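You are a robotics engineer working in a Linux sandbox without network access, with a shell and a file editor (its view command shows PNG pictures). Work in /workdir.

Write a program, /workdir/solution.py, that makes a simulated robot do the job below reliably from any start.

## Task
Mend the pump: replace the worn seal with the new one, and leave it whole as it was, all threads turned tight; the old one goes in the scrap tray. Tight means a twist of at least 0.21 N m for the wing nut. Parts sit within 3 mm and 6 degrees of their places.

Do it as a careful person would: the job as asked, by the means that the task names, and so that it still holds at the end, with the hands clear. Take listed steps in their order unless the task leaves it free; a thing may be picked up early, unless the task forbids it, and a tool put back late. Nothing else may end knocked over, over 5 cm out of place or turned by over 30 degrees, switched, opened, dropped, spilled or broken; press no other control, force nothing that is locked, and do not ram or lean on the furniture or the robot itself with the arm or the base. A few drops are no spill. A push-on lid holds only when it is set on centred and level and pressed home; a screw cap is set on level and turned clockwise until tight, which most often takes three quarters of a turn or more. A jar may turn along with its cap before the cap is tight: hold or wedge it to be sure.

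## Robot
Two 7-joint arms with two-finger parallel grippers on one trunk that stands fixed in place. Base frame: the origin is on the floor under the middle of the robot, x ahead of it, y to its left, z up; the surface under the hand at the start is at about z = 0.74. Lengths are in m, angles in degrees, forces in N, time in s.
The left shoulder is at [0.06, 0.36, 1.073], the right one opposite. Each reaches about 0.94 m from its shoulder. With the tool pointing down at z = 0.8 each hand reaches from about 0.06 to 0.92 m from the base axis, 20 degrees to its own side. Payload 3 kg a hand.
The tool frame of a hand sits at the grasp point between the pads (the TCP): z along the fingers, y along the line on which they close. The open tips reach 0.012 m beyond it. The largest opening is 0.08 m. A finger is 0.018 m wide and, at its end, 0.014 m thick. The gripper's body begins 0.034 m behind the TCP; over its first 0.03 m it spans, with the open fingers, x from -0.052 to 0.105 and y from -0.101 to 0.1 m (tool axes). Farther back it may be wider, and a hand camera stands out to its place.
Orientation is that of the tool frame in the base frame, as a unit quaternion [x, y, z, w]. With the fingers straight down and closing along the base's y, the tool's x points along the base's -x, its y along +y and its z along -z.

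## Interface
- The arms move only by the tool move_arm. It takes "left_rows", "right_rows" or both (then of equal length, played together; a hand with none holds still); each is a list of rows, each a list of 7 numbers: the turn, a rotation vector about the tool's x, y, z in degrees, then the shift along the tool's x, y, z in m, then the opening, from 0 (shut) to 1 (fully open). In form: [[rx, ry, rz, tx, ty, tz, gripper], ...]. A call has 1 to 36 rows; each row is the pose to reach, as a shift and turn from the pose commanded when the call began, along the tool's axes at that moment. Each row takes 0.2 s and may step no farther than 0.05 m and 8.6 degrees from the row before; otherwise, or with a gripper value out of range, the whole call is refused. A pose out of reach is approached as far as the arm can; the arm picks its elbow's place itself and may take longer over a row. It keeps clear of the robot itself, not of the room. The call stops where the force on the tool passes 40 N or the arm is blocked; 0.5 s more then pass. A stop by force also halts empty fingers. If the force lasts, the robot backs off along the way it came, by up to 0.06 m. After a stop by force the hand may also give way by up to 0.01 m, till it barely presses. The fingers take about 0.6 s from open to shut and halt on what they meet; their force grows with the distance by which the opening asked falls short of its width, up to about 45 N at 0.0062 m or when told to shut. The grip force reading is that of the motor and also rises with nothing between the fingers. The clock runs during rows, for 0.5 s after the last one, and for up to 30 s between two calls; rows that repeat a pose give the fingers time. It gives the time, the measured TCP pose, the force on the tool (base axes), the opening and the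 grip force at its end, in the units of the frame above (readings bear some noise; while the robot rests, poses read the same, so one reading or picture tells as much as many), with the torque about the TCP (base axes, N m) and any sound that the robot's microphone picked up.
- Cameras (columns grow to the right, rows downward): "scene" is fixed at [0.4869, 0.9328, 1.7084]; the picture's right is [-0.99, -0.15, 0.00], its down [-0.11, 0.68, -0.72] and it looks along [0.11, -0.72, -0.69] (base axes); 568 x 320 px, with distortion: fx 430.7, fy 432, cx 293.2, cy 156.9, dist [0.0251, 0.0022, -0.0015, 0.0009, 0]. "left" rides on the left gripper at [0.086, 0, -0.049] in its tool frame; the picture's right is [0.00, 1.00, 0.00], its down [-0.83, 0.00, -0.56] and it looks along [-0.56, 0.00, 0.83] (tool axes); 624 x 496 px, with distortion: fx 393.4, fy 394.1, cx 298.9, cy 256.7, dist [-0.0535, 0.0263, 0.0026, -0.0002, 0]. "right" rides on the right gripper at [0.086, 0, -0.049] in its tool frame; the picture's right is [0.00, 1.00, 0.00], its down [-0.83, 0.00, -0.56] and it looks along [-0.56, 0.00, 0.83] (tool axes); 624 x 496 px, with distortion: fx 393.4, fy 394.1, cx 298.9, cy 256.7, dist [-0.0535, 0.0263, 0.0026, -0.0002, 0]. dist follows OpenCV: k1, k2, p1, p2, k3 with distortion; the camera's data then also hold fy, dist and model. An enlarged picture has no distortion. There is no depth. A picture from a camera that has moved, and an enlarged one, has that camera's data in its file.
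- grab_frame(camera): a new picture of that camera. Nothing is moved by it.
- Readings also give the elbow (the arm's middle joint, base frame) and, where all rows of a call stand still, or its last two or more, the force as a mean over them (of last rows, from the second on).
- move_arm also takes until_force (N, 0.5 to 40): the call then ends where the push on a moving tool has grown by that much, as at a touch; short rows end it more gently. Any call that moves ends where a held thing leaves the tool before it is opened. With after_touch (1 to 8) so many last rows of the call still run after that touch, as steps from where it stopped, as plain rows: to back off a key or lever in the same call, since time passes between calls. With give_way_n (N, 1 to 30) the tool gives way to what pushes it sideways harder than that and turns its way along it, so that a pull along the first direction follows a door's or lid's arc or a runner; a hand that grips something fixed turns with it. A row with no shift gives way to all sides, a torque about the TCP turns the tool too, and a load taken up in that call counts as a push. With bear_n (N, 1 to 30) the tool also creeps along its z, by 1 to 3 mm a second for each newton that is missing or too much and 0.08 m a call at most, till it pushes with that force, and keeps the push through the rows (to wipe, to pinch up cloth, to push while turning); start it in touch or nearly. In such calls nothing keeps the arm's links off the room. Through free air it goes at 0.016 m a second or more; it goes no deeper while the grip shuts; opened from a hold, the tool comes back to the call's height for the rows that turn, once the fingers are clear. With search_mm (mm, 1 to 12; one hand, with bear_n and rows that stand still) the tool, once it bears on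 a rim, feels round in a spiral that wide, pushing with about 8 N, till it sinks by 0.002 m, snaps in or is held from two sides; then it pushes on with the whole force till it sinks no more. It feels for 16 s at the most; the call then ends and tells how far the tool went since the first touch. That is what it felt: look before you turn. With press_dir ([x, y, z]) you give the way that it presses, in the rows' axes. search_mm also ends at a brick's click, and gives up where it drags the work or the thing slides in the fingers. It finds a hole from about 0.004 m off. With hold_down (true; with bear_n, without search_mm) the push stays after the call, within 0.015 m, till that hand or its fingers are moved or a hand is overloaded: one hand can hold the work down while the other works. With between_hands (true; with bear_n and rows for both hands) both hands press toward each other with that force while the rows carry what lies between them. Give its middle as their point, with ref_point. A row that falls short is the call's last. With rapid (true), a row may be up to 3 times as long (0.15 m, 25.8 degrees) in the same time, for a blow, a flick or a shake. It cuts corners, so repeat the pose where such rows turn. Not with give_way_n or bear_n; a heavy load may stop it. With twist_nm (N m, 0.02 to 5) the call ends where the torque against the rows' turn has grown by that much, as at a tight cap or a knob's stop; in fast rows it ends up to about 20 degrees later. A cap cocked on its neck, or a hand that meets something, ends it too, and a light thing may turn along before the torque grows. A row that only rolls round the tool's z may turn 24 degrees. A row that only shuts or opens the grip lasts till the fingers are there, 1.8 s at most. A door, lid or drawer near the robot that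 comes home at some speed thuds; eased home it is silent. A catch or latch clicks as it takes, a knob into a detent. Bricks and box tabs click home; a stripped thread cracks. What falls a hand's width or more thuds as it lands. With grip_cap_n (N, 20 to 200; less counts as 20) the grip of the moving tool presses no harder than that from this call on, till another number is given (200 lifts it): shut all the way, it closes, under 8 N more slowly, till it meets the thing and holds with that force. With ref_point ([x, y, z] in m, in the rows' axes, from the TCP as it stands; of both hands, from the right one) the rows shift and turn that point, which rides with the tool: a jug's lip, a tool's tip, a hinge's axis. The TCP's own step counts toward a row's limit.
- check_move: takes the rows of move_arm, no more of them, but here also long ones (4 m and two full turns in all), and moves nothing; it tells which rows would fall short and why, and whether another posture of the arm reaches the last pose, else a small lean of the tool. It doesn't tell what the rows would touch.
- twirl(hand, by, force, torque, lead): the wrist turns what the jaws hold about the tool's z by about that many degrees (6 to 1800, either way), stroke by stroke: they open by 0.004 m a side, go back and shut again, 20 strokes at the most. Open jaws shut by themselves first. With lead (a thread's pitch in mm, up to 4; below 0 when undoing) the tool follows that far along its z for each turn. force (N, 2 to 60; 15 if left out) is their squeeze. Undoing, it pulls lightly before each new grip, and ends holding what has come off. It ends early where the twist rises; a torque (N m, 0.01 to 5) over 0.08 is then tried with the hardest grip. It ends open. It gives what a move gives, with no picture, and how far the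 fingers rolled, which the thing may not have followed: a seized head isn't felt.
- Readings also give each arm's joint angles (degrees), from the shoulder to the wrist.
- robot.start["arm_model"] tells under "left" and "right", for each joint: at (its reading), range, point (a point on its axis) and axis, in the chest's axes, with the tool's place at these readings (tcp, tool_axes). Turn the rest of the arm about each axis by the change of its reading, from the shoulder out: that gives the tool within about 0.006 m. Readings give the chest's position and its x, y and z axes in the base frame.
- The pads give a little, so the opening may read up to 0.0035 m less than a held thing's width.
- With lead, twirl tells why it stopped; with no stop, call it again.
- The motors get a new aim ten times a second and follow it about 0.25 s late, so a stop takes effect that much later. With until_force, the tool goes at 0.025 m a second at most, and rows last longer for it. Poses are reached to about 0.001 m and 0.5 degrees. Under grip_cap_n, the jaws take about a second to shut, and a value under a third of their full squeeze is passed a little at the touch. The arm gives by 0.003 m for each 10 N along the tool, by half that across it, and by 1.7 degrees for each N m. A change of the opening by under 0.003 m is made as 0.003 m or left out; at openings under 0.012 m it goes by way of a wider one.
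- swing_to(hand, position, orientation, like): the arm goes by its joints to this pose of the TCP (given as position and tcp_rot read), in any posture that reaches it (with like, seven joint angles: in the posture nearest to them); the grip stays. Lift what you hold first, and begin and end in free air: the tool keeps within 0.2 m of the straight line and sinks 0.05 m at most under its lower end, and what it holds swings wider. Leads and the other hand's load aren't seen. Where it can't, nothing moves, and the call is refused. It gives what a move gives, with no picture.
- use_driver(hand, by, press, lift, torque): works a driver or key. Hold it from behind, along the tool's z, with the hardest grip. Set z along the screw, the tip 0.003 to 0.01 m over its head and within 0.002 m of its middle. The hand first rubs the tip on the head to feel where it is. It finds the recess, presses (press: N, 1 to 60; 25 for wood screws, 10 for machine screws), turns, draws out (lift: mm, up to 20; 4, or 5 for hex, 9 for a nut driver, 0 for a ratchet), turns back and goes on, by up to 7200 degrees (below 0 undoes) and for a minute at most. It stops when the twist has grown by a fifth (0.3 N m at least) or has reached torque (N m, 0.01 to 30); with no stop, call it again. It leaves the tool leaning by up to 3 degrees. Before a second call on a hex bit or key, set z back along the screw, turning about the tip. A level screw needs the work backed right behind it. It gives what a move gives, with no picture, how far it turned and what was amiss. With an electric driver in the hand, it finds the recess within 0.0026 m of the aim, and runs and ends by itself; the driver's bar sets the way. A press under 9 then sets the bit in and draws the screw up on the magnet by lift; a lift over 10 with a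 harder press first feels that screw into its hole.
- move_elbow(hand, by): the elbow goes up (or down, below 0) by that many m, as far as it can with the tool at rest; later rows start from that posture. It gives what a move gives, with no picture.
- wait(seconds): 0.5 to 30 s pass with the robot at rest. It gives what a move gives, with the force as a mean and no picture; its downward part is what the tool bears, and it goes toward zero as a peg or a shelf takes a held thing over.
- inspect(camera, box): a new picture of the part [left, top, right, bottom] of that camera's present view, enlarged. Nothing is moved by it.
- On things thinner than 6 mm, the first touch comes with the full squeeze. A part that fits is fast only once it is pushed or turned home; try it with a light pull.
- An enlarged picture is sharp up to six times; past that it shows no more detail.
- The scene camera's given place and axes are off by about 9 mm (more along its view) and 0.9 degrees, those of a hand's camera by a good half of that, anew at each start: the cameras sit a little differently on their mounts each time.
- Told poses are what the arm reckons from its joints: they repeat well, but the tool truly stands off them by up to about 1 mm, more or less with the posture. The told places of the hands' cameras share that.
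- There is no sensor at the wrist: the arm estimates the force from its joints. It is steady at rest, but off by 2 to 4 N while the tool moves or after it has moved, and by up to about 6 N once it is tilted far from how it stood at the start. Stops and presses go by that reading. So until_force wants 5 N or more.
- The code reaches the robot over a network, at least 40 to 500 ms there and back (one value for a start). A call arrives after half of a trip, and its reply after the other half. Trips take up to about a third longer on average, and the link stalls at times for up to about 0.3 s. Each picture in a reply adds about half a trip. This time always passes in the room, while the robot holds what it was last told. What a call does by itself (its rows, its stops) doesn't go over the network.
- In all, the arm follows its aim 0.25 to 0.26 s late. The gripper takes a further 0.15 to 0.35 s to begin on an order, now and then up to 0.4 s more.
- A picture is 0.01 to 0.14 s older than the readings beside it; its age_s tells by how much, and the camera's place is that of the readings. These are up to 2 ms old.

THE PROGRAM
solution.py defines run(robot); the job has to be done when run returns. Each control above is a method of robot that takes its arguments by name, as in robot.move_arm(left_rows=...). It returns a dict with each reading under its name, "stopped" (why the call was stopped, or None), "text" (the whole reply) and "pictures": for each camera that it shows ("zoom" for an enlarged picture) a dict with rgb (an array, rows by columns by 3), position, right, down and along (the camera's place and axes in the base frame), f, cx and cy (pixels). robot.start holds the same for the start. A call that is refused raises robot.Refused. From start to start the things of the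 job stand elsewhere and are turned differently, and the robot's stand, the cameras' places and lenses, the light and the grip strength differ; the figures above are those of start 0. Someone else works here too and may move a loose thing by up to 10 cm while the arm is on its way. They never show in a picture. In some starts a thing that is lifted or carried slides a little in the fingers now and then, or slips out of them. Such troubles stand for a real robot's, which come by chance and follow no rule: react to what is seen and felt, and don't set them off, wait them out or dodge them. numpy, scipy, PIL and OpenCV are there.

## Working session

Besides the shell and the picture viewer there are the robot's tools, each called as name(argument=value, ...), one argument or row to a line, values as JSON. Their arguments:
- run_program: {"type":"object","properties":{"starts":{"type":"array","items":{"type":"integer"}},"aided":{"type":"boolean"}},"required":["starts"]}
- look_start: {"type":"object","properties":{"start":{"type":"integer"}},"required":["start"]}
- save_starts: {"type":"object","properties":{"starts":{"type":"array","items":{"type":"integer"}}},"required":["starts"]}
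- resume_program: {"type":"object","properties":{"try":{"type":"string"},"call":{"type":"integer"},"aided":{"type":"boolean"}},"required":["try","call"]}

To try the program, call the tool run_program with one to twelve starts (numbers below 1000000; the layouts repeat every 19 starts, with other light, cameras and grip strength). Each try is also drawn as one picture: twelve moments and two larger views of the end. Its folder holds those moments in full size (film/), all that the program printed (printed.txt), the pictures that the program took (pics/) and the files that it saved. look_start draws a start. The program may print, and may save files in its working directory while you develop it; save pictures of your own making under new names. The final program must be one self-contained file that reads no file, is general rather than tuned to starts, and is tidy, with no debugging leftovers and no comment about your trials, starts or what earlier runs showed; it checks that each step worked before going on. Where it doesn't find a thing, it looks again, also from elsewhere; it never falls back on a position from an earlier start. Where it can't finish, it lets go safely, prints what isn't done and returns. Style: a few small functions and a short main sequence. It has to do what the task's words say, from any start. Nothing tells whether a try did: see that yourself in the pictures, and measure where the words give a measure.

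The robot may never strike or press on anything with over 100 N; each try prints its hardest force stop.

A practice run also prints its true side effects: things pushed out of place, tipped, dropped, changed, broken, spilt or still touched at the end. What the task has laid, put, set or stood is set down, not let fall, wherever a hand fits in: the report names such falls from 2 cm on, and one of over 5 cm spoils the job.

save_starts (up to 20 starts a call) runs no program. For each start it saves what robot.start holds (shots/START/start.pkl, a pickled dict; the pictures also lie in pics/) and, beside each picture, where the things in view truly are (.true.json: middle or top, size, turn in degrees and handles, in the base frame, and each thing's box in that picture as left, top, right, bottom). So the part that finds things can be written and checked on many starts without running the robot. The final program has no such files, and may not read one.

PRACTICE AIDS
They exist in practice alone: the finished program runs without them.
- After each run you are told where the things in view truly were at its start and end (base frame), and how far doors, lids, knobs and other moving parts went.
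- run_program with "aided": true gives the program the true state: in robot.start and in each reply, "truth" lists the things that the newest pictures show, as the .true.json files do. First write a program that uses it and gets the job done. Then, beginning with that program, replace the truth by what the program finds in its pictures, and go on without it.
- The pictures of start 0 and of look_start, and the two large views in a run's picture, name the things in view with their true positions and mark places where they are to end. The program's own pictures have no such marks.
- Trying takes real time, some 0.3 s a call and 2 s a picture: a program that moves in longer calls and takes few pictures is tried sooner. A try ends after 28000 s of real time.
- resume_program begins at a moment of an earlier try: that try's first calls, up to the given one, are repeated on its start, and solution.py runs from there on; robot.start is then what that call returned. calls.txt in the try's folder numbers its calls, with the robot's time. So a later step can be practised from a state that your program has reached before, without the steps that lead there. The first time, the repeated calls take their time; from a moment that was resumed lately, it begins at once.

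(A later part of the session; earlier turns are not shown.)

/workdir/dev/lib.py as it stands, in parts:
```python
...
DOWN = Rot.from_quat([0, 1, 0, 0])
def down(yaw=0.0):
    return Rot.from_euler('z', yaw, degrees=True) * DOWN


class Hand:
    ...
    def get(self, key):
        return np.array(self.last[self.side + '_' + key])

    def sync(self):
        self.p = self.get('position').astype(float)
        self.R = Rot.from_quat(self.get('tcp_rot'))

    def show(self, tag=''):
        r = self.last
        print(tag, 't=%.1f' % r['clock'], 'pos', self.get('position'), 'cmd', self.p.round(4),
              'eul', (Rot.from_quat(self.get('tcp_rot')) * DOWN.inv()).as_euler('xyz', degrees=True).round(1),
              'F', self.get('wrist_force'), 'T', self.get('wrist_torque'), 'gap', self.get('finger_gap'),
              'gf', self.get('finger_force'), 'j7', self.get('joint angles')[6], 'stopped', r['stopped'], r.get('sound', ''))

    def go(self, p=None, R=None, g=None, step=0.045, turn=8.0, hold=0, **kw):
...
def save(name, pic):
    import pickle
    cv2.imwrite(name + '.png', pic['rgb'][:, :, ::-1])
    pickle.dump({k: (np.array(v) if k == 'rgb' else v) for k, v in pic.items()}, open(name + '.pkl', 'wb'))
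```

run_program(
  starts=[0],
  aided=true,
)

```text
start 0: the program ran to its end; ended at 4 s after 6 calls; force stops 0; side effects: none; picture: runs/002_start0/film.png
truly, at the start (base frame, m): new seal middle [0.571, -0.064, 0.747], turned 117.0 degrees; three eared casing middle [0.676, 0.16, 0.823], turned -90.0 degrees; impeller retainer middle [0.675, 0.16, 0.828], turned -90.0 degrees; wing nut middle [0.726, 0.16, 0.826], turned -90.0 degrees; wing nut middle [0.653, 0.206, 0.826], turned -90.0 degrees; wing nut middle [0.653, 0.114, 0.826], turned -90.0 degrees; scrap top [0.723, 0.007, 0.744], turned -88.0 degrees; scrap tray middle [0.723, 0.007, 0.751], turned -88.0 degrees; leaflet middle [0.931, 0.111, 0.873], turned -102.0 degrees
truly, at the end (base frame, m): new seal middle [0.571, -0.064, 0.747], turned 117.0 degrees; three eared casing middle [0.676, 0.16, 0.823], turned -90.0 degrees; impeller retainer middle [0.675, 0.16, 0.828], turned -90.0 degrees; wing nut middle [0.726, 0.16, 0.826], turned -90.0 degrees; wing nut middle [0.653, 0.206, 0.826], turned -90.0 degrees; wing nut middle [0.653, 0.114, 0.826], turned -90.0 degrees; scrap top [0.723, 0.007, 0.744], turned -88.0 degrees; scrap tray middle [0.723, 0.007, 0.751], turned -88.0 degrees; leaflet middle [0.931, 0.111, 0.873], turned -102.0 degrees
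0.7084829807281494 dict_keys(['stopped', 'text', 'clock', 'left_position', 'left_tcp_rot', 'left_wrist_force', 'left_wrist_torque', 'left_finger_gap', 'left_finger_force', 'left_joint angles', 'left_elbow', 'right_position', 'right_tcp_rot', 'right_wrist_force', 'right_wrist_torque', 'right_finger_gap', 'right_finger_force', 'right_joint angles', 'right_elbow', "left joints allow a turn about the tool's z of", 'chest position', 'chest axes', 'truth', 'pictures']) dict_keys([]) <class 'dict'>
clock: 1.5
left_position: [0.6198, 0.1599, 1.0503]
left_tcp_rot: [0.085, 0.973, 0.019, 0.214]
left_wrist_force: [-0.9, 1.0, -0.1]
left_wrist_torque: [-0.09, -0.05, -0.02]
left_finger_gap: 0.08
left_finger_force: 0.1
left_joint angles: [7.0, 0.5, 13.3, 129.0, -18.2, 28.3, 24.7]
left_elbow: [0.14, 0.331, 1.388]
right_position: [0.6501, -0.1524, 1.0386]
right_tcp_rot: [0.0, 1.0, 0.0, 0.0]
right_wrist_force: [2.9, -0.5, 0.6]
right_wrist_torque: [0.08, 0.39, -0.19]
right_finger_gap: 0.08
right_finger_force: 0.2
right_joint angles: [15.4, 15.0, 4.4, 103.7, -1.3, 61.4, 20.3]
right_elbow: [0.2142, -0.3109, 1.3569]
left joints allow a turn about the tool's z of: [230.0, -90.0]
chest position: [-0.0002, -0.0002, 1.0731]
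chest axes: [[1.0, 0.0, 0.0001], [0.0, 1.0, 0.0], [-0.0001, 0.0, 1.0]]
 t=1.5 pos [0.6198 0.1599 1.0503] cmd [0.62 0.16 1.05] eul [  4.6 -24.4 -11. ] F [-0.9  1.  -0.1] T [-0.09 -0.05 -0.02] gap 0.08 gf 0.1 j7 24.7 stopped None 
taken dict_keys(['stopped', 'text', 'taken', 'truth', 'pictures'])
1.95 times; it has an f, cx and cy of its own {'position': array([0.5234, 0.1752, 1.0588]), 'right': array([0.1575, 0.985 , 0.0702]), 'down': array([ 0.5018, -0.1411,  0.8534]), 'along': array([ 0.8505, -0.0992, -0.5165]), 'f': 765.9, 'cx': -25.7, 'cy': 20.4, 'age_s': 0.022} (497, 624, 3)
['new seal', 'three eared casing', 'impeller retainer', 'wing nut', 'wing nut', 'wing nut', 'scrap', 'scrap tray', 'leaflet']
```

```bash
cd /workdir; ls -R runs/002_start0; cat runs/002_start0/calls.txt
```

```text
runs/002_start0:
calls.txt
film
film.png
leaf.pkl
leaf.png
leaf0.pkl
leaf0.png
leaf1.pkl
leaf1.png
leaf2.pkl
leaf2.png
leaf3.pkl
leaf3.png
pics
printed.txt
solution.py

runs/002_start0/film:
00_0s.png
01_0s.png
02_0s.png
03_0s.png
04_0s.png
05_0s.png
06_4s.png
07_4s.png
08_4s.png
09_4s.png
10_4s.png
11_4s.png

runs/002_start0/pics:
000_left.json
000_left.png
000_right.json
000_right.png
000_scene.json
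000_scene.png
002_left.json
002_left.png
003_zoom.json
003_zoom.png
004_zoom.json
004_zoom.png
005_zoom.json
005_zoom.png
006_zoom.json
006_zoom.png
1 1.5 s move_arm
2 1.8 s grab_frame
3 2.4 s inspect
4 2.9 s inspect
5 3.4 s inspect
6 4.0 s inspect
```

View /workdir/runs/002_start0/leaf.png

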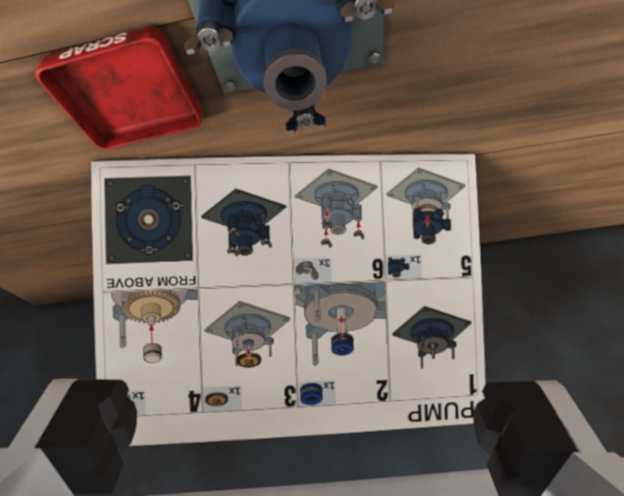

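```bash
cd /workdir && cat > dev/e1.py <<'EOF'
def run(robot):
    L = Hand(robot, 'left')
    r = L.go([0.62, 0.16, 1.05], Rot.from_euler('y', -32, degrees=True) * down(-10))
    r = robot.grab_frame(camera='left')
    save('leaf', r['pictures']['left'])
    for i in range(4):
        for j in range(2):
            x0 = 85 + i*97; y0 = 105 + j*125
            r = robot.inspect(camera='left', box=[x0, y0, x0+120, y0+135])
            save('leaf%d%d' % (i, j), r['pictures']['zoom'])
    L.go([0.60, 0.16, 0.95], down(0))
    save('p1', robot.grab_frame(camera='left')['pictures']['left'])
    L.go([0.60, 0.16, 0.85], Rot.from_euler('y', -35, degrees=True) *down(0))
    save('p2', robot.grab_frame(camera='left')['pictures']['left'])
    save('p2z', robot.inspect(camera='left', box=[170,90,450,310])['pictures']['zoom'])
    L.go([0.60, 0.16, 0.95], down(0))
    L.go([0.66, 0.16, 0.93], Rot.from_euler('y', 30, degrees=True) *down(0))
    L.show()
    L.go([0.76, 0.16, 0.93], Rot.from_euler('y', 30, degrees=True) *down(0))
    L.show()
    save('p3', robot.grab_frame(camera='left')['pictures']['left'])
EOF
cat dev/lib.py dev/e1.py > solution.py
```

```text
(no output)
```

run_program(
  starts=[0],
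)

```text
start 0: the program ran to its end; ended at 19 s after 19 calls; force stops 0; side effects: none; picture: runs/003_start0/film.png
truly, at the start (base frame, m): new seal middle [0.571, -0.064, 0.747], turned 117.0 degrees; three eared casing middle [0.676, 0.16, 0.823], turned -90.0 degrees; impeller retainer middle [0.675, 0.16, 0.828], turned -90.0 degrees; wing nut middle [0.726, 0.16, 0.826], turned -90.0 degrees; wing nut middle [0.653, 0.206, 0.826], turned -90.0 degrees; wing nut middle [0.653, 0.114, 0.826], turned -90.0 degrees; scrap top [0.723, 0.007, 0.744], turned -88.0 degrees; scrap tray middle [0.723, 0.007, 0.751], turned -88.0 degrees; leaflet middle [0.931, 0.111, 0.873], turned -102.0 degrees
truly, at the end (base frame, m): new seal middle [0.571, -0.064, 0.747], turned 117.0 degrees; vaned impeller middle [0.675, 0.16, 0.812], turned -90.0 degrees; three eared casing middle [0.676, 0.16, 0.823], turned -90.0 degrees; impeller retainer middle [0.675, 0.16, 0.828], turned -90.0 degrees; wing nut middle [0.726, 0.16, 0.826], turned -90.0 degrees; wing nut middle [0.653, 0.206, 0.826], turned -90.0 degrees; wing nut middle [0.653, 0.114, 0.826], turned -90.0 degrees; scrap top [0.723, 0.007, 0.744], turned -88.0 degrees; leaflet middle [0.931, 0.111, 0.873], turned -102.0 degrees; scrap tray middle [0.723, 0.007, 0.751], turned -88.0 degrees
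 t=16.4 pos [0.6601 0.1598 0.9302] cmd [0.66 0.16 0.93] eul [-0.1 30.  -0.3] F [-1.5 -1.  -0.3] T [ 0.29 -0.16  0.15] gap 0.08 gf 0.1 j7 18.9 stopped None 
 t=17.8 pos [0.7238 0.1606 0.93  ] cmd [0.76 0.16 0.93] eul [-0.2 29.8 -0.3] F [-1.4 -1.3  0.1] T [ 0.27 -0.1   0.24] gap 0.08 gf 0.1 j7 17.5 stopped None
```

```bash
cd /workdir/runs/003_start0; python3 -c "
import cv2,numpy as np
rows=[]
for j in (1,0):
    rows.append(np.hstack([cv2.resize(cv2.imread(f'leaf{i}{j}.png')[::-1,::-1],(440,496)) for i in (3,2,1,0)]))
cv2.imwrite('/tmp/m1.png',np.vstack(rows))
ims=[cv2.resize(cv2.imread(n+'.png'),(624,496)) for n in ['p1','p2','p2z','p3']]
cv2.imwrite('/tmp/m2.png',np.vstack([np.hstack(ims[:2]),np.hstack(ims[2:])]))
"
```

```text
(no output)
```

View /tmp/m1.png

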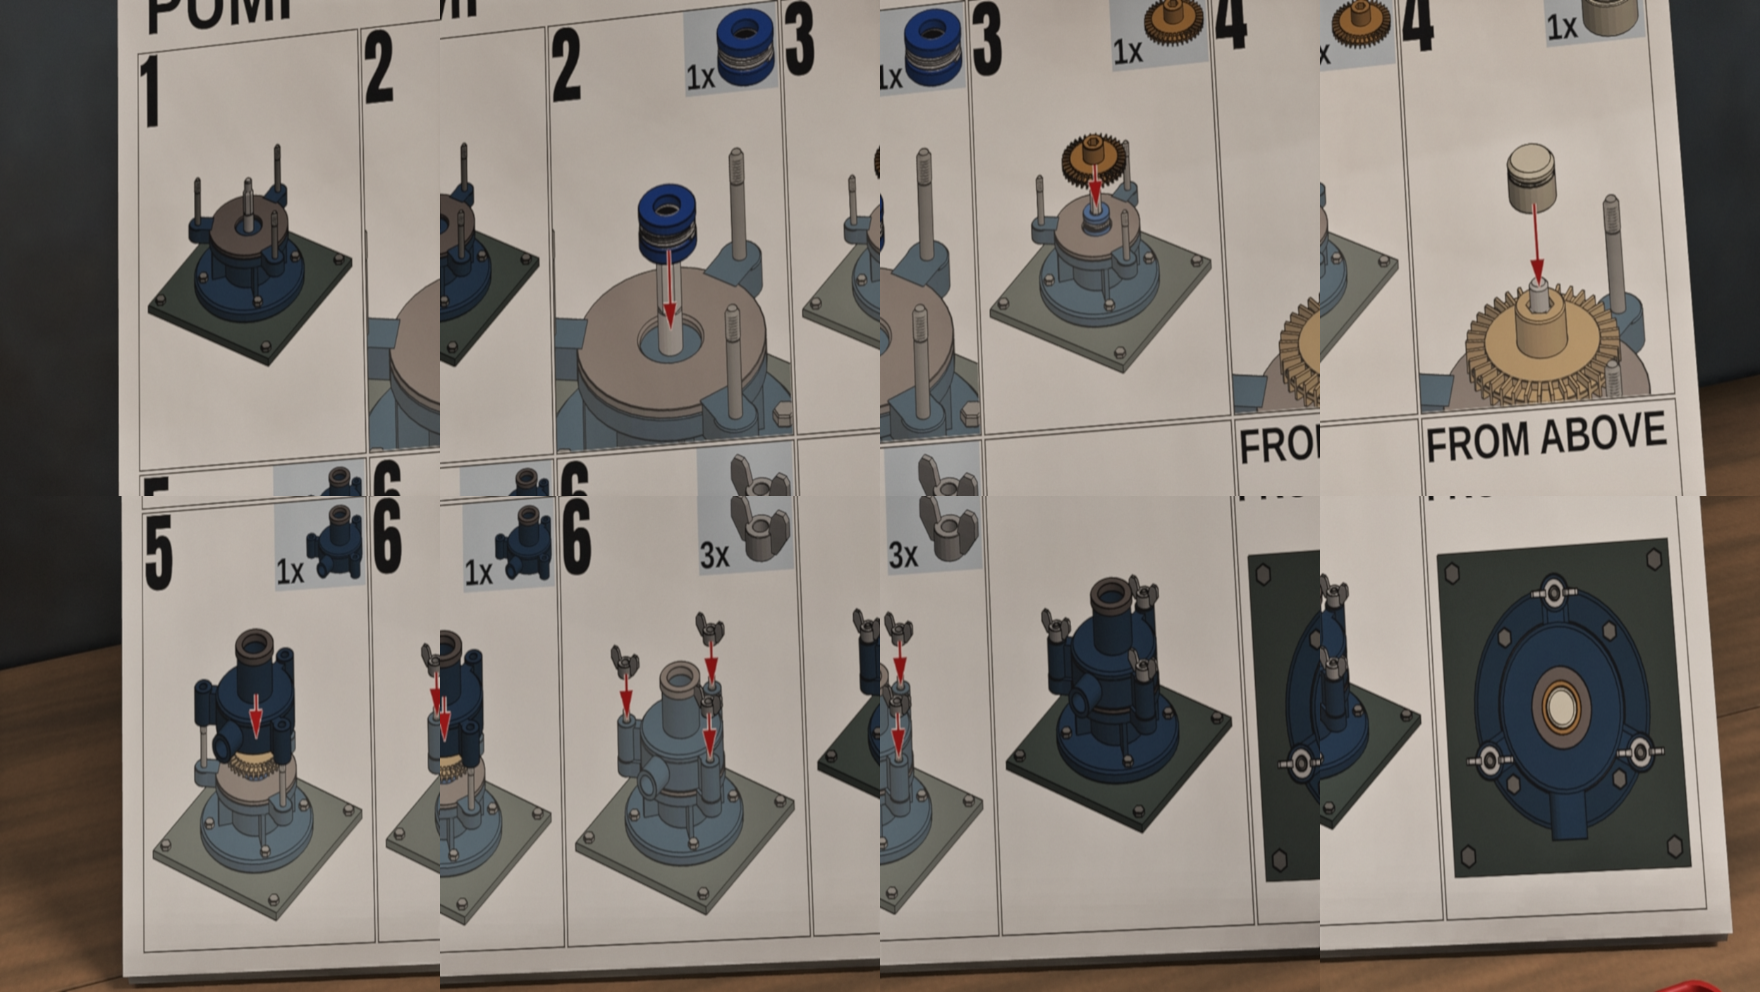

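View /tmp/m2.png

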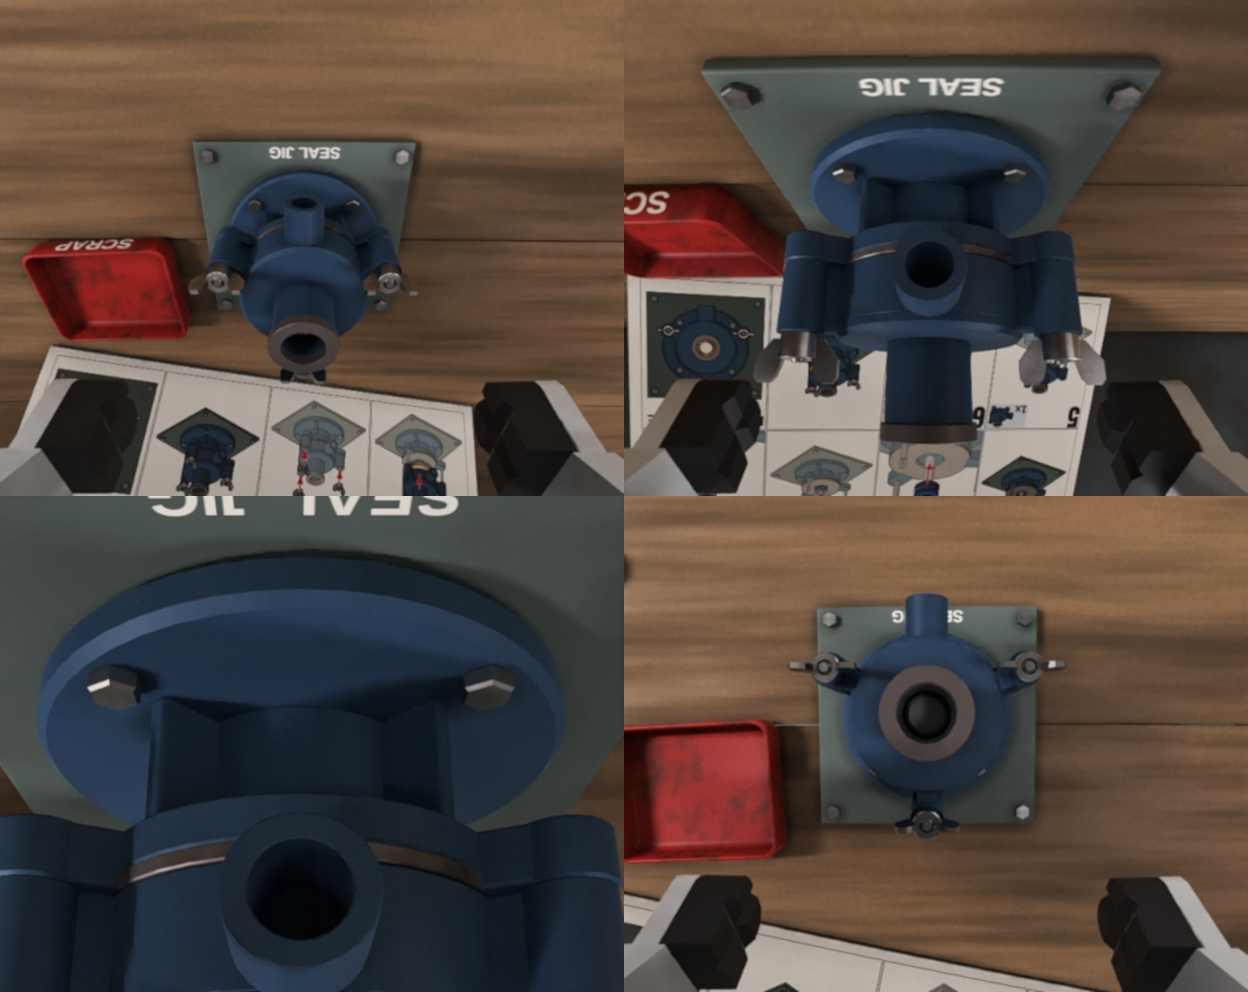

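```bash
cd /workdir && cat >> dev/lib.py <<'EOF'


def truth(robot, names=None, cam='left', tag=''):
    r = robot.grab_frame(camera=cam)
    out = [t for t in r['truth'] if names is None or any(n in t['name'] for n in names)]
    print('  TRUTH', tag, '; '.join('%s %s yaw %s tilt %s z %s' % (t['name'], t.get('centre'), t.get('yaw'), t.get('tilt'), t.get('foot_top_z')) for t in out if 'centre' in t))
    if tag:
        save(tag, r['pictures'][cam])
    return out
EOF
cat > dev/e1.py <<'EOF'
def run(robot):
    L = Hand(robot, 'left')
    n = np.array([0.6525, 0.206, 0.832])
    L.go(n + [0, 0, 0.06], down(-90), 0.35, hold=2); L.show()
    print(L.last["left joints allow a turn about the tool's z of"])
    L.go(n, hold=2); L.show()
    truth(robot, ['nut'], tag='a')
    save('az', robot.inspect(camera='left', box=[200,280,400,440])['pictures']['zoom'])
    L.go(g=0, hold=2); L.show('shut')
    save('bz', robot.inspect(camera='left', box=[200,280,400,440])['pictures']['zoom'])
    for k in range(12):
        L.go(R=down(-90 + 15*(k+1))); L.show('turn')
        if k % 3 == 2: truth(robot, ['nut'])
    save('cz', robot.inspect(camera='left', box=[200,280,400,440])['pictures']['zoom'])
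EOF
cat dev/lib.py dev/e1.py > solution.py
```

```text
(no output)
```

run_program(
  starts=[0],
  aided=true,
)

```text
start 0: the program ran to its end; ended at 26 s after 23 calls; force stops 0; side effects: ps nut is still touched; picture: runs/004_start0/film.png
truly, at the start (base frame, m): new seal middle [0.571, -0.064, 0.747], turned 117.0 degrees; three eared casing middle [0.676, 0.16, 0.823], turned -90.0 degrees; impeller retainer middle [0.675, 0.16, 0.828], turned -90.0 degrees; wing nut middle [0.726, 0.16, 0.826], turned -90.0 degrees; wing nut middle [0.653, 0.206, 0.826], turned -90.0 degrees; wing nut middle [0.653, 0.114, 0.826], turned -90.0 degrees; scrap top [0.723, 0.007, 0.744], turned -88.0 degrees; scrap tray middle [0.723, 0.007, 0.751], turned -88.0 degrees; leaflet middle [0.931, 0.111, 0.873], turned -102.0 degrees
truly, at the end (base frame, m): new seal middle [0.571, -0.064, 0.747], turned 117.0 degrees; three eared casing middle [0.676, 0.16, 0.823], turned -90.0 degrees; wing nut middle [0.653, 0.206, 0.827], turned 89.0 degrees; scrap top [0.723, 0.007, 0.744], turned -88.0 degrees; scrap tray middle [0.723, 0.007, 0.751], turned -88.0 degrees; leaflet middle [0.931, 0.111, 0.873], turned -102.0 degrees
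None 
turn t=12.2 pos [0.6537 0.2061 0.8326] cmd [0.6525 0.206  0.832 ] eul [  0.4   0.  -45. ] F [2.5 0.4 2.3] T [ 0.05 -0.02  0.04] gap 0.0109 gf 45.3 j7 -29.5 stopped None 
  TRUTH  wing nut [0.726, 0.16, 0.826] yaw -90.0 tilt 0 z [0.818, 0.835]; wing nut [0.653, 0.206, 0.827] yaw -46.0 tilt 0 z [0.818, 0.835]; wing nut [0.653, 0.114, 0.826] yaw -90.0 tilt 0 z [0.818, 0.835]
turn t=13.9 pos [0.6537 0.2061 0.8327] cmd [0.6525 0.206  0.832 ] eul [  0.1  -0.2 -29.8] F [2.2 0.2 1.1] T [ 0.26 -0.19  0.17] gap 0.0109 gf 45.1 j7 -16.2 stopped None 
turn t=15.2 pos [0.6537 0.2061 0.8327] cmd [0.6525 0.206  0.832 ] eul [  0.1  -0.2 -15.1] F [2.3 1.  1.8] T [ 0.11 -0.14  0.08] gap 0.0109 gf 45.5 j7 -2.9 stopped None 
turn t=16.4 pos [0.6537 0.2061 0.8327] cmd [0.6525 0.206  0.832 ] eul [ 0.2 -0.2 -0.1] F [2.2 1.4 2.7] T [ 0.05 -0.15  0.08] gap 0.0109 gf 45.1 j7 10.6 stopped None 
  TRUTH  wing nut [0.726, 0.16, 0.826] yaw -90.0 tilt 0 z [0.818, 0.835]; wing nut [0.653, 0.206, 0.827] yaw -1.0 tilt 0 z [0.818, 0.835]; wing nut [0.653, 0.114, 0.826] yaw -90.0 tilt 0 z [0.818, 0.835]
turn t=18.1 pos [0.6537 0.2061 0.8328] cmd [0.6525 0.206  0.832 ] eul [ 0.1 -0.1 14.9] F [ 3.4 -0.5  2.5] T [ 0.15 -0.06  0.07] gap 0.0109 gf 44.4 j7 23.9 stopped None 
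turn t=19.4 pos [0.6537 0.2061 0.8328] cmd [0.6525 0.206  0.832 ] eul [-0.1 -0.2 29.9] F [2.7 0.7 1.5] T [ 0.07 -0.03  0.05] gap 0.0109 gf 45.3 j7 37.4 stopped None 
turn t=20.6 pos [0.6537 0.2061 0.8329] cmd [0.6525 0.206  0.832 ] eul [ 0.  -0.3 44.9] F [ 3.6 -0.2  0.5] T [ 0.06 -0.06 -0.03] gap 0.0109 gf 44.6 j7 50.8 stopped None 
  TRUTH  wing nut [0.726, 0.16, 0.826] yaw -90.0 tilt 0 z [0.818, 0.835]; wing nut [0.653, 0.206, 0.827] yaw 44.0 tilt 0 z [0.818, 0.835]; wing nut [0.653, 0.114, 0.826] yaw -90.0 tilt 0 z [0.818, 0.835]
turn t=22.3 pos [0.6537 0.2061 0.8329] cmd [0.6525 0.206  0.832 ] eul [ 0.  -0.2 59.9] F [3.4 0.  2.4] T [ 0.13 -0.14  0.2 ] gap 0.0109 gf 45.7 j7 64.3 stopped None 
turn t=23.5 pos [0.6537 0.2061 0.833 ] cmd [0.6525 0.206  0.832 ] eul [-0.1 -0.2 75. ] F [2.9 0.4 1.3] T [ 0.07 -0.05  0.14] gap 0.0109 gf 45.1 j7 77.9 stopped None 
turn t=24.8 pos [0.6537 0.2061 0.833 ] cmd [0.6525 0.206  0.832 ] eul [-0.2 -0.2 90.2] F [3.  0.5 1.2] T [ 0.04 -0.06  0.14] gap 0.0109 gf 44.4 j7 90.5 stopped None 
  TRUTH  wing nut [0.726, 0.16, 0.826] yaw -90.0 tilt 0 z [0.818, 0.835]; wing nut [0.653, 0.206, 0.827] yaw 89.0 tilt 0 z [0.818, 0.835]; wing nut [0.653, 0.114, 0.826] yaw -90.0 tilt 0 z [0.818, 0.835]
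```

```bash
cd /workdir; cat > dev/mont.py <<'EOF'
import sys,cv2,numpy as np
# usage: mont.py cols width files...
cols=int(sys.argv[1]); w=int(sys.argv[2]); ims=[]
for f in sys.argv[3:]:
    im=cv2.imread(f); h=int(w*496/624)
    s=min(w/im.shape[1],h/im.shape[0]); im=cv2.resize(im,None,fx=s,fy=s,interpolation=cv2.INTER_AREA if s<1 else cv2.INTER_CUBIC)
    c=np.zeros((h,w,3),np.uint8); c[:im.shape[0],:im.shape[1]]=im[:h,:w]
    cv2.putText(c,f.split('/')[-1][:-4],(4,14),0,0.5,(0,255,255),1); ims.append(c)
while len(ims)%cols: ims.append(np.zeros_like(ims[0]))
cv2.imwrite('/tmp/m.png',np.vstack([np.hstack(ims[i:i+cols]) for i in range(0,len(ims),cols)]))
EOF
cd runs/004_start0; head -8 printed.txt; python3 ../../dev/mont.py 2 560 a.png az.png bz.png cz.png
```

```text
 t=3.5 pos [0.6525 0.2062 0.8918] cmd [0.6525 0.206  0.892 ] eul [ -0.2  -0.3 -89.9] F [-1.4  0.  -1.9] T [ 0.   -0.09  0.11] gap 0.0277 gf 0.0 j7 -71.4 stopped None 
[170.0, -230.0]
 t=5.1 pos [0.6525 0.2063 0.8323] cmd [0.6525 0.206  0.832 ] eul [ -0.1  -0.2 -89.8] F [-0.5  0.4  0.3] T [ 0.07 -0.03  0.12] gap 0.0277 gf 0.1 j7 -70.2 stopped None 
  TRUTH a wing nut [0.726, 0.16, 0.826] yaw -90.0 tilt 0 z [0.818, 0.835]; wing nut [0.653, 0.206, 0.826] yaw -90.0 tilt 0 z [0.818, 0.835]; wing nut [0.653, 0.114, 0.826] yaw -90.0 tilt 0 z [0.818, 0.835]
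shut t=8.0 pos [0.6537 0.2062 0.8326] cmd [0.6525 0.206  0.832 ] eul [ -0.   -0.3 -89.8] F [2.4 0.3 0.1] T [-0.06 -0.09  0.05] gap 0.0109 gf 45.0 j7 -70.2 stopped None 
turn t=9.8 pos [0.6537 0.2061 0.8326] cmd [0.6525 0.206  0.832 ] eul [  0.2  -0.  -75.1] F [1.3 0.4 1.6] T [ 0.07 -0.1  -0.02] gap 0.0109 gf 45.0 j7 -56.6 stopped None 
turn t=11.0 pos [0.6537 0.2061 0.8326] cmd [0.6525 0.206  0.832 ] eul [  0.1   0.1 -60. ] F [2.7 2.3 2.1] T [-0.09 -0.17  0.08] gap 0.0109 gf 44.6 j7 -43.1 stopped None 
turn t=12.2 pos [0.6537 0.2061 0.8326] cmd [0.6525 0.206  0.832 ] eul [  0.4   0.  -45. ] F [2.5 0.4 2.3] T [ 0.05 -0.02  0.04] gap 0.0109 gf 45.3 j7 -29.5 stopped None 
```

View /tmp/m.png

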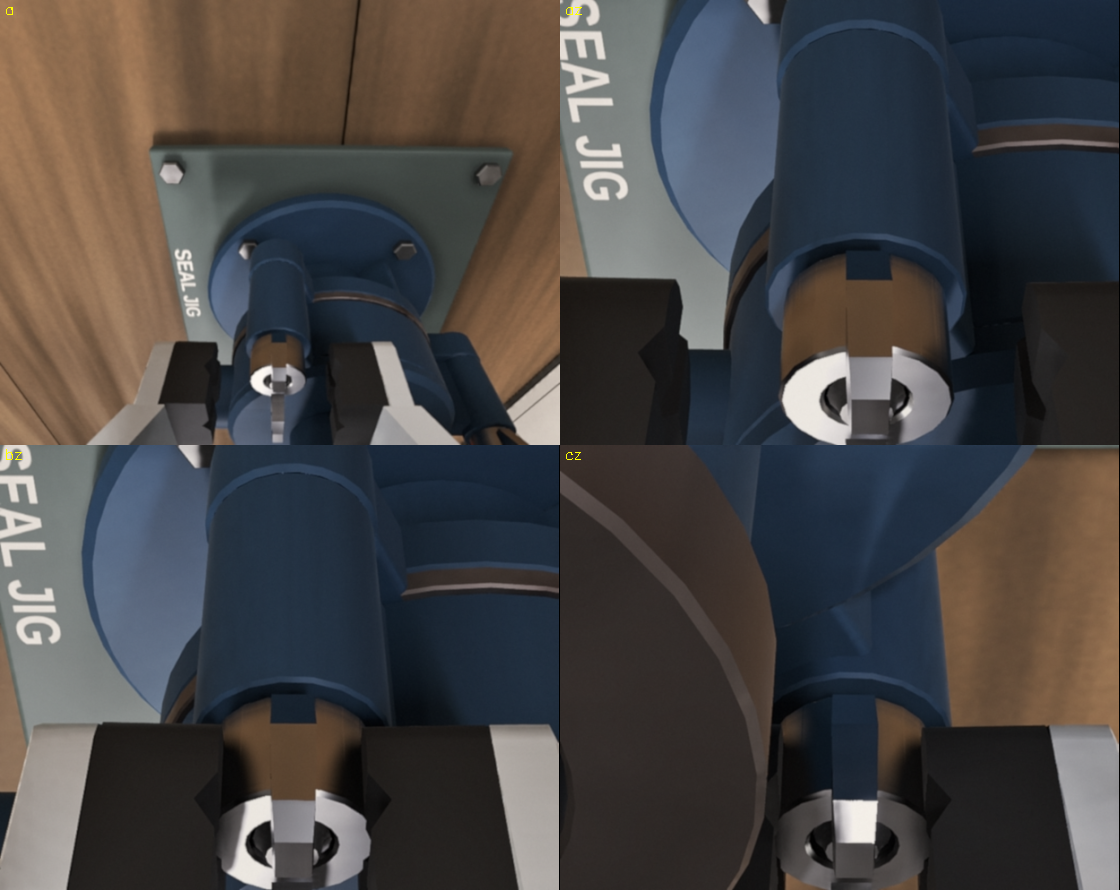

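```bash
cd /workdir && cat > dev/e1.py <<'EOF'
def run(robot):
    L = Hand(robot, 'left')
    n = np.array([0.6535, 0.206, 0.832])
    L.go(n + [0, 0, 0.06], down(-90), 0.35, hold=2)
    L.go(n, hold=2); L.show()
    for k in range(6):
        t=time.time()
        L.last = robot.twirl(hand='left', by=-720, force=30, lead=-1.0)
        if k==0: print({k:v for k,v in L.last.items() if not k.startswith('right') and k not in ('text','truth')})
        L.show('twirl'); print(L.last['text'].split('chest axes')[-1][60:], time.time()-t)
        truth(robot, ['nut'], tag='t%d'%k)
        if L.get('finger_gap')<0.013: break
    L.sync(); L.g=0 if L.get('finger_gap')<0.013 else 0.35
    L.go(L.p+[0,0,0.03], step=0.005); L.show()
    truth(robot, ['nut'], tag='up')
EOF
cat dev/lib.py dev/e1.py > solution.py
```

```text
(no output)
```

run_program(
  starts=[0],
  aided=true,
)

```text
start 0: the program ran to its end; ended at 60 s after 8 calls; force stops 1, the hardest at 69 N; side effects: none; picture: runs/005_start0/film.png
truly, at the start (base frame, m): new seal middle [0.571, -0.064, 0.747], turned 117.0 degrees; three eared casing middle [0.676, 0.16, 0.823], turned -90.0 degrees; impeller retainer middle [0.675, 0.16, 0.828], turned -90.0 degrees; wing nut middle [0.726, 0.16, 0.826], turned -90.0 degrees; wing nut middle [0.653, 0.206, 0.826], turned -90.0 degrees; wing nut middle [0.653, 0.114, 0.826], turned -90.0 degrees; scrap top [0.723, 0.007, 0.744], turned -88.0 degrees; scrap tray middle [0.723, 0.007, 0.751], turned -88.0 degrees; leaflet middle [0.931, 0.111, 0.873], turned -102.0 degrees
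truly, at the end (base frame, m): new seal middle [0.571, -0.064, 0.747], turned 117.0 degrees; three eared casing middle [0.676, 0.16, 0.823], turned -90.0 degrees; wing nut middle [0.726, 0.16, 0.826], turned -90.0 degrees; wing nut middle [0.653, 0.206, 0.827], turned 146.0 degrees; scrap top [0.723, 0.007, 0.744], turned -88.0 degrees; scrap tray middle [0.723, 0.007, 0.751], turned -88.0 degrees; leaflet middle [0.931, 0.111, 0.873], turned -102.0 degrees
os [0.6534 0.2058 0.8319] cmd [0.6535 0.206  0.832 ] eul [ -0.2   0.2 -89.8] F [-0.6  0.2  0.1] T [ 0.09 -0.02  0.12] gap 0.0277 gf 0.1 j7 -69.6 stopped None 
{'stopped': 'the force on the tool passed its limit at 69 N (the readings are from after the stop); the commanded pose is now the measured one', 'clock': 51.7, 'left_position': [0.668, 0.2225, 0.8375], 'left_tcp_rot': [-0.276, 0.961, 0.0, -0.007], 'left_wrist_force': [-0.6, -0.1, -0.3], 'left_wrist_torque': [0.03, -0.06, 0.05], 'left_finger_gap': 0.0593, 'left_finger_force': 0.0, 'left_joint angles': [21.3, 32.2, -8.9, 110.1, 8.2, 39.0, 39.3], 'left_elbow': [0.286, 0.286, 1.2969], 'chest position': [0.0001, 0.0001, 1.0731], 'chest axes': [[1.0, 0.0, -0.0001], [0.0, 1.0, -0.0003], [0.0001, 0.0003, 1.0]], 'stops so far': '1, the hardest at 69 N', 'fingers rolled': -390.0, 'strokes': 5, 'pictures': {}}
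twirl t=51.7 pos [0.668  0.2225 0.8375] cmd [0.6535 0.206  0.832 ] eul [ 0.2  0.8 32. ] F [-0.6 -0.1 -0.3] T [ 0.03 -0.06  0.05] gap 0.0593 gf 0.0 j7 39.3 stopped the force on the tool passed its limit at 69 N (the readings are from after the stop); the commanded pose is now the measured one 
, 1.0]]
stops so far: 1, the hardest at 69 N
stopped: the force on the tool passed its limit at 69 N (the readings are from after the stop); the commanded pose is now the measured one
fingers rolled: -390.0
strokes: 5 48.35167646408081
  TRUTH t0 wing nut [0.726, 0.16, 0.826] yaw -90.0 tilt 0 z [0.818, 0.835]; wing nut [0.653, 0.206, 0.827] yaw 146.0 tilt 0 z [0.819, 0.836]; wing nut [0.653, 0.114, 0.826] yaw -90.0 tilt 0 z [0.818, 0.835]
twirl t=56.7 pos [0.6685 0.2223 0.8379] cmd [0.6535 0.206  0.832 ] eul [-0.1  0.6 30.9] F [-0.4 -0.5 -0.6] T [0.12 0.04 0.03] gap 0.0 gf 10.1 j7 38.2 stopped the jaws are shut, and hold nothing 
so far: 1, the hardest at 69 N
fingers rolled: 0.0
strokes: 0
stopped: the jaws are shut, and hold nothing 3.447787046432495
  TRUTH t1 wing nut [0.726, 0.16, 0.826] yaw -90.0 tilt 0 z [0.818, 0.835]; wing nut [0.653, 0.206, 0.827] yaw 146.0 tilt 0 z [0.819, 0.836]; wing nut [0.653, 0.114, 0.826] yaw -90.0 tilt 0 z [0.818, 0.835]
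 t=59.5 pos [0.6683 0.2222 0.8677] cmd [0.6685 0.2223 0.8679] eul [-0.1  0.6 30.9] F [-1.1 -0.3 -2.6] T [ 0.15 -0.06  0.06] gap 0.0 gf 9.3 j7 38.7 stopped None 
  TRUTH up wing nut [0.726, 0.16, 0.826] yaw -90.0 tilt 0 z [0.818, 0.835]; wing nut [0.653, 0.206, 0.827] yaw 146.0 tilt 0 z [0.819, 0.836]; wing nut [0.653, 0.114, 0.826] yaw -90.0 tilt 0 z [0.818, 0.835]
```

```bash
cd /workdir && cat > dev/e1.py <<'EOF'
def run(robot):
    L = Hand(robot, 'left')
    n = np.array([0.6535, 0.206, 0.832])
    L.go(n + [0, 0, 0.06], down(-90), 0.25, hold=2)
    L.go(n, hold=2); L.show()
    for k in range(20):
        t=time.time()
        rows=[[0,0,0,0,0,0,0]]+[[0,0,-22.5*i,0,0,-0.0005*i/8,0] for i in range(1,9)]
        L.last=robot.move_arm(left_rows=rows); L.p=L.p+[0,0,0.0005]; L.R=down(90); L.g=0
        z0=L.get('position')[2]; f0=L.get('wrist_force')[2]
        L.go(L.p+[0,0,0.003], hold=1)
        print(k, 'z', z0, 'rise', round(L.get('position')[2]-z0,4), 'f', f0, L.get('wrist_force')[2], L.get('finger_gap'), L.get('position'), L.last['stopped'], round(time.time()-t,1), L.last['clock'])
        if L.get('position')[2]-z0>0.0022: break
        rows=[[0,0,0,0,0,0.003,0],[0,0,0,0,0,0.003,0.25],[0,0,0,0,0,-0.015,0.25]]+[[0,0,22.5*i,0,0,-0.015,0.25] for i in range(1,9)]+[[0,0,180,0,0,-0.015,0.25],[0,0,180,0,0,0.003,0.25]]
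        L.last=robot.move_arm(left_rows=rows); L.p=L.p-[0,0,0.003]; L.R=down(-90); L.g=0.25
        if L.last['stopped']: L.show(); return
    truth(robot, ['nut'], tag='free')
    L.go(L.p+[0,0,0.02], step=0.005); L.show()
    truth(robot, ['nut'], tag='up')
    save('upz', robot.inspect(camera='left', box=[200,280,400,440])['pictures']['zoom'])
EOF
cat dev/lib.py dev/e1.py > solution.py
```

```text
(no output)
```

run_program(
  starts=[0],
  aided=true,
)

```text
start 0: the program ran to its end; ended at 110 s after 44 calls; force stops 0; side effects: ps nut is still touched; picture: runs/006_start0/film.png
truly, at the start (base frame, m): new seal middle [0.571, -0.064, 0.747], turned 117.0 degrees; three eared casing middle [0.676, 0.16, 0.823], turned -90.0 degrees; impeller retainer middle [0.675, 0.16, 0.828], turned -90.0 degrees; wing nut middle [0.726, 0.16, 0.826], turned -90.0 degrees; wing nut middle [0.653, 0.206, 0.826], turned -90.0 degrees; wing nut middle [0.653, 0.114, 0.826], turned -90.0 degrees; scrap top [0.723, 0.007, 0.744], turned -88.0 degrees; scrap tray middle [0.723, 0.007, 0.751], turned -88.0 degrees; leaflet middle [0.931, 0.111, 0.873], turned -102.0 degrees
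truly, at the end (base frame, m): new seal middle [0.571, -0.064, 0.747], turned 117.0 degrees; three eared casing middle [0.676, 0.16, 0.823], turned -90.0 degrees; impeller retainer middle [0.675, 0.16, 0.828], turned -90.0 degrees; wing nut middle [0.726, 0.16, 0.826], turned -90.0 degrees; wing nut middle [0.653, 0.206, 0.856], turned 90.0 degrees; scrap top [0.723, 0.007, 0.744], turned -88.0 degrees; scrap tray middle [0.723, 0.007, 0.751], turned -88.0 degrees; leaflet middle [0.931, 0.111, 0.873], turned -102.0 degrees
 t=5.1 pos [0.6533 0.206  0.8316] cmd [0.6535 0.206  0.832 ] eul [ -0.2   0.2 -89.8] F [-0.3  0.1  0.4] T [ 0.1  -0.01  0.12] gap 0.0195 gf 0.1 j7 -69.7 stopped None 
0 z 0.8321 rise 0.0 f -0.4 -8.2 0.0109 [0.6536 0.2065 0.8321] None 8.2 9.4
1 z 0.8332 rise 0.0 f 0.2 -8.0 0.0109 [0.6536 0.2066 0.8332] None 8.0 17.5
2 z 0.8337 rise 0.0 f -1.2 -9.0 0.0109 [0.6537 0.2065 0.8337] None 6.7 25.4
3 z 0.8344 rise 0.0 f 0.2 -5.3 0.0109 [0.6536 0.2058 0.8344] None 7.1 33.5
4 z 0.8346 rise 0.0 f 0.4 -8.7 0.0109 [0.6536 0.2063 0.8346] None 5.8 41.4
5 z 0.8349 rise 0.0 f -0.9 -8.7 0.0109 [0.6535 0.2058 0.8349] None 5.0 49.5
6 z 0.8351 rise 0.0001 f -0.1 -8.0 0.0109 [0.6535 0.2061 0.8352] None 5.4 57.6
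7 z 0.8361 rise 0.0 f -1.0 -8.3 0.0109 [0.6536 0.2069 0.8361] None 5.3 65.8
8 z 0.8362 rise 0.0 f 0.1 -8.3 0.0109 [0.6537 0.2065 0.8362] None 5.4 73.9
9 z 0.8375 rise 0.0 f 0.0 -5.6 0.0109 [0.6535 0.2058 0.8375] None 5.4 82.0
10 z 0.8371 rise 0.0 f -1.0 -9.0 0.0109 [0.6536 0.206  0.8371] None 5.4 89.9
11 z 0.838 rise 0.0 f -0.2 -8.7 0.0109 [0.6537 0.2064 0.838 ] None 5.9 98.1
12 z 0.838 rise 0.003 f 0.0 -1.2 0.0109 [0.6537 0.2059 0.841 ] None 5.6 106.2
  TRUTH free wing nut [0.726, 0.16, 0.826] yaw -90.0 tilt 0 z [0.818, 0.835]; wing nut [0.653, 0.206, 0.836] yaw 90.0 tilt 0 z [0.827, 0.844]; wing nut [0.653, 0.114, 0.826] yaw -90.0 tilt 0 z [0.818, 0.835]
 t=108.5 pos [0.6534 0.206  0.8612] cmd [0.6535 0.206  0.8615] eul [ 0.   0.2 90. ] F [-1.6  0.7 -1.2] T [ 0.01 -0.14  0.05] gap 0.0109 gf 45.0 j7 79.9 stopped None 
  TRUTH up wing nut [0.726, 0.16, 0.826] yaw -90.0 tilt 0 z [0.818, 0.835]; wing nut [0.653, 0.206, 0.856] yaw 90.0 tilt 0 z [0.847, 0.864]; wing nut [0.653, 0.114, 0.826] yaw -90.0 tilt 0 z [0.818, 0.835]
```

```bash
cd /workdir && cat >> dev/lib.py <<'EOF'


def path(H, pts, **kw):
    """pts: (position, yaw, grip) waypoints with the tool down, one row each"""
    rows = []
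    y0 = getattr(H, 'yaw')
    for p, yaw, g in pts:
        d = H.R.inv().apply(np.array(p) - H.p)
        rows.append([0, 0, float(y0 - yaw), *map(float, d), float(g)])
    H.last = H.robot.move_arm(**{H.side + '_rows': rows}, **kw)
    H.p, H.yaw, H.g = np.array(pts[-1][0], float), pts[-1][1], pts[-1][2]
    H.R = down(H.yaw)
    if H.last['stopped']:
        H.sync()
        H.yaw = (H.R * DOWN.inv()).as_euler('zyx', degrees=True)[0]
    return H.last


def goy(H, p=None, yaw=None, g=None, step=0.045, hold=0, **kw):
    p = H.p if p is None else np.array(p, float)
    yaw = H.yaw if yaw is None else yaw
    g = H.g if g is None else g
    d = np.linalg.norm(p - H.p)
    n = max(1, int(np.ceil(max(d / step, abs(yaw - H.yaw) / (8.0 if d > 1e-6 else 23)))))
    pts = [(H.p + (p - H.p) * k / n, H.yaw + (yaw - H.yaw) * k / n, g) for k in range(1, n + 1)]
    return path(H, pts + [pts[-1]] * hold, **kw)


def undo(L, xy):
    z = 0.832
    P = lambda z: [xy[0], xy[1], z]
    goy(L, P(0.89), -90, 0.25)
    for k in range(20):
        pts = []
        if k:
            pts += [(P(z), 90, 0), (P(z), 90, 0.25), (P(z + 0.018), 90, 0.25)] + [(P(z + 0.018), 90 - 22.5 * i, 0.25) for i in range(1, 9)]
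        else:
            pts += [(P(z + 0.018), -90, 0.25)]
        pts += [(P(z + 0.018), -90, 0.25), (P(z), -90, 0.25), (P(z), -90, 0.25), (P(z), -90, 0)]
        pts += [(P(z + 0.0005 * i / 8), -90 + 22.5 * i, 0) for i in range(1, 9)]
        z += 0.0005
        pts += [(P(z + 0.003), 90, 0)]
        path(L, pts)
        lag = z + 0.003 - L.get('position')[2]
        if L.last['stopped']:
            L.show()
        if lag < 0.0012:
            print('free after', k + 1, L.last['clock'], lag, L.get('wrist_force'))
            return z - 0.0005 * (k + 1)
EOF
cat > dev/e1.py <<'EOF'
def run(robot):
    L = Hand(robot, 'left'); L.yaw = 0
    nuts = [(0.6535, 0.206), (0.6535, 0.114), (0.7262, 0.160)]
    for i, xy in enumerate(nuts):
        undo(L, xy)
        goy(L, L.p + [0, 0, 0.04], step=0.01)
        q = np.array([0.50 + 0.06 * i, 0.33, 0.0])
        goy(L, q + [0, 0, 0.88], 0)
        goy(L, q + [0, 0, 0.76])
        goy(L, q + [0, 0, 0.745], step=0.002, until_force=5); L.show('down')
        goy(L, g=0.25)
        goy(L, q + [0, 0, 0.89])
    truth(robot, tag='nuts')
    c = np.array([0.6757, 0.160, 0.0])
    goy(L, c + [0, 0, 0.90], 0, 0.6)
    goy(L, c + [0, 0, 0.842], hold=1); L.show()
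    truth(robot, ['casing'], tag='c0')
    goy(L, g=0); L.show()
    goy(L, c + [0, 0, 0.85], step=0.002); L.show()
    goy(L, c + [0, 0, 0.90], step=0.01); L.show()
    truth(robot, tag='c1')
    q = np.array([0.70, 0.36, 0.0])
    goy(L, q + [0, 0, 0.90])
    goy(L, q + [0, 0, 0.80])
    goy(L, q + [0, 0, 0.78], step=0.002, until_force=5); L.show('down')
    goy(L, g=0.6)
    goy(L, q + [0, 0, 0.90])
    goy(L, c + [-0.02, 0, 0.89])
    print(robot.grab_frame(camera='left')['truth'])
    truth(robot, tag='c2')
EOF
cat dev/lib.py dev/e1.py > solution.py
```

```text
(no output)
```

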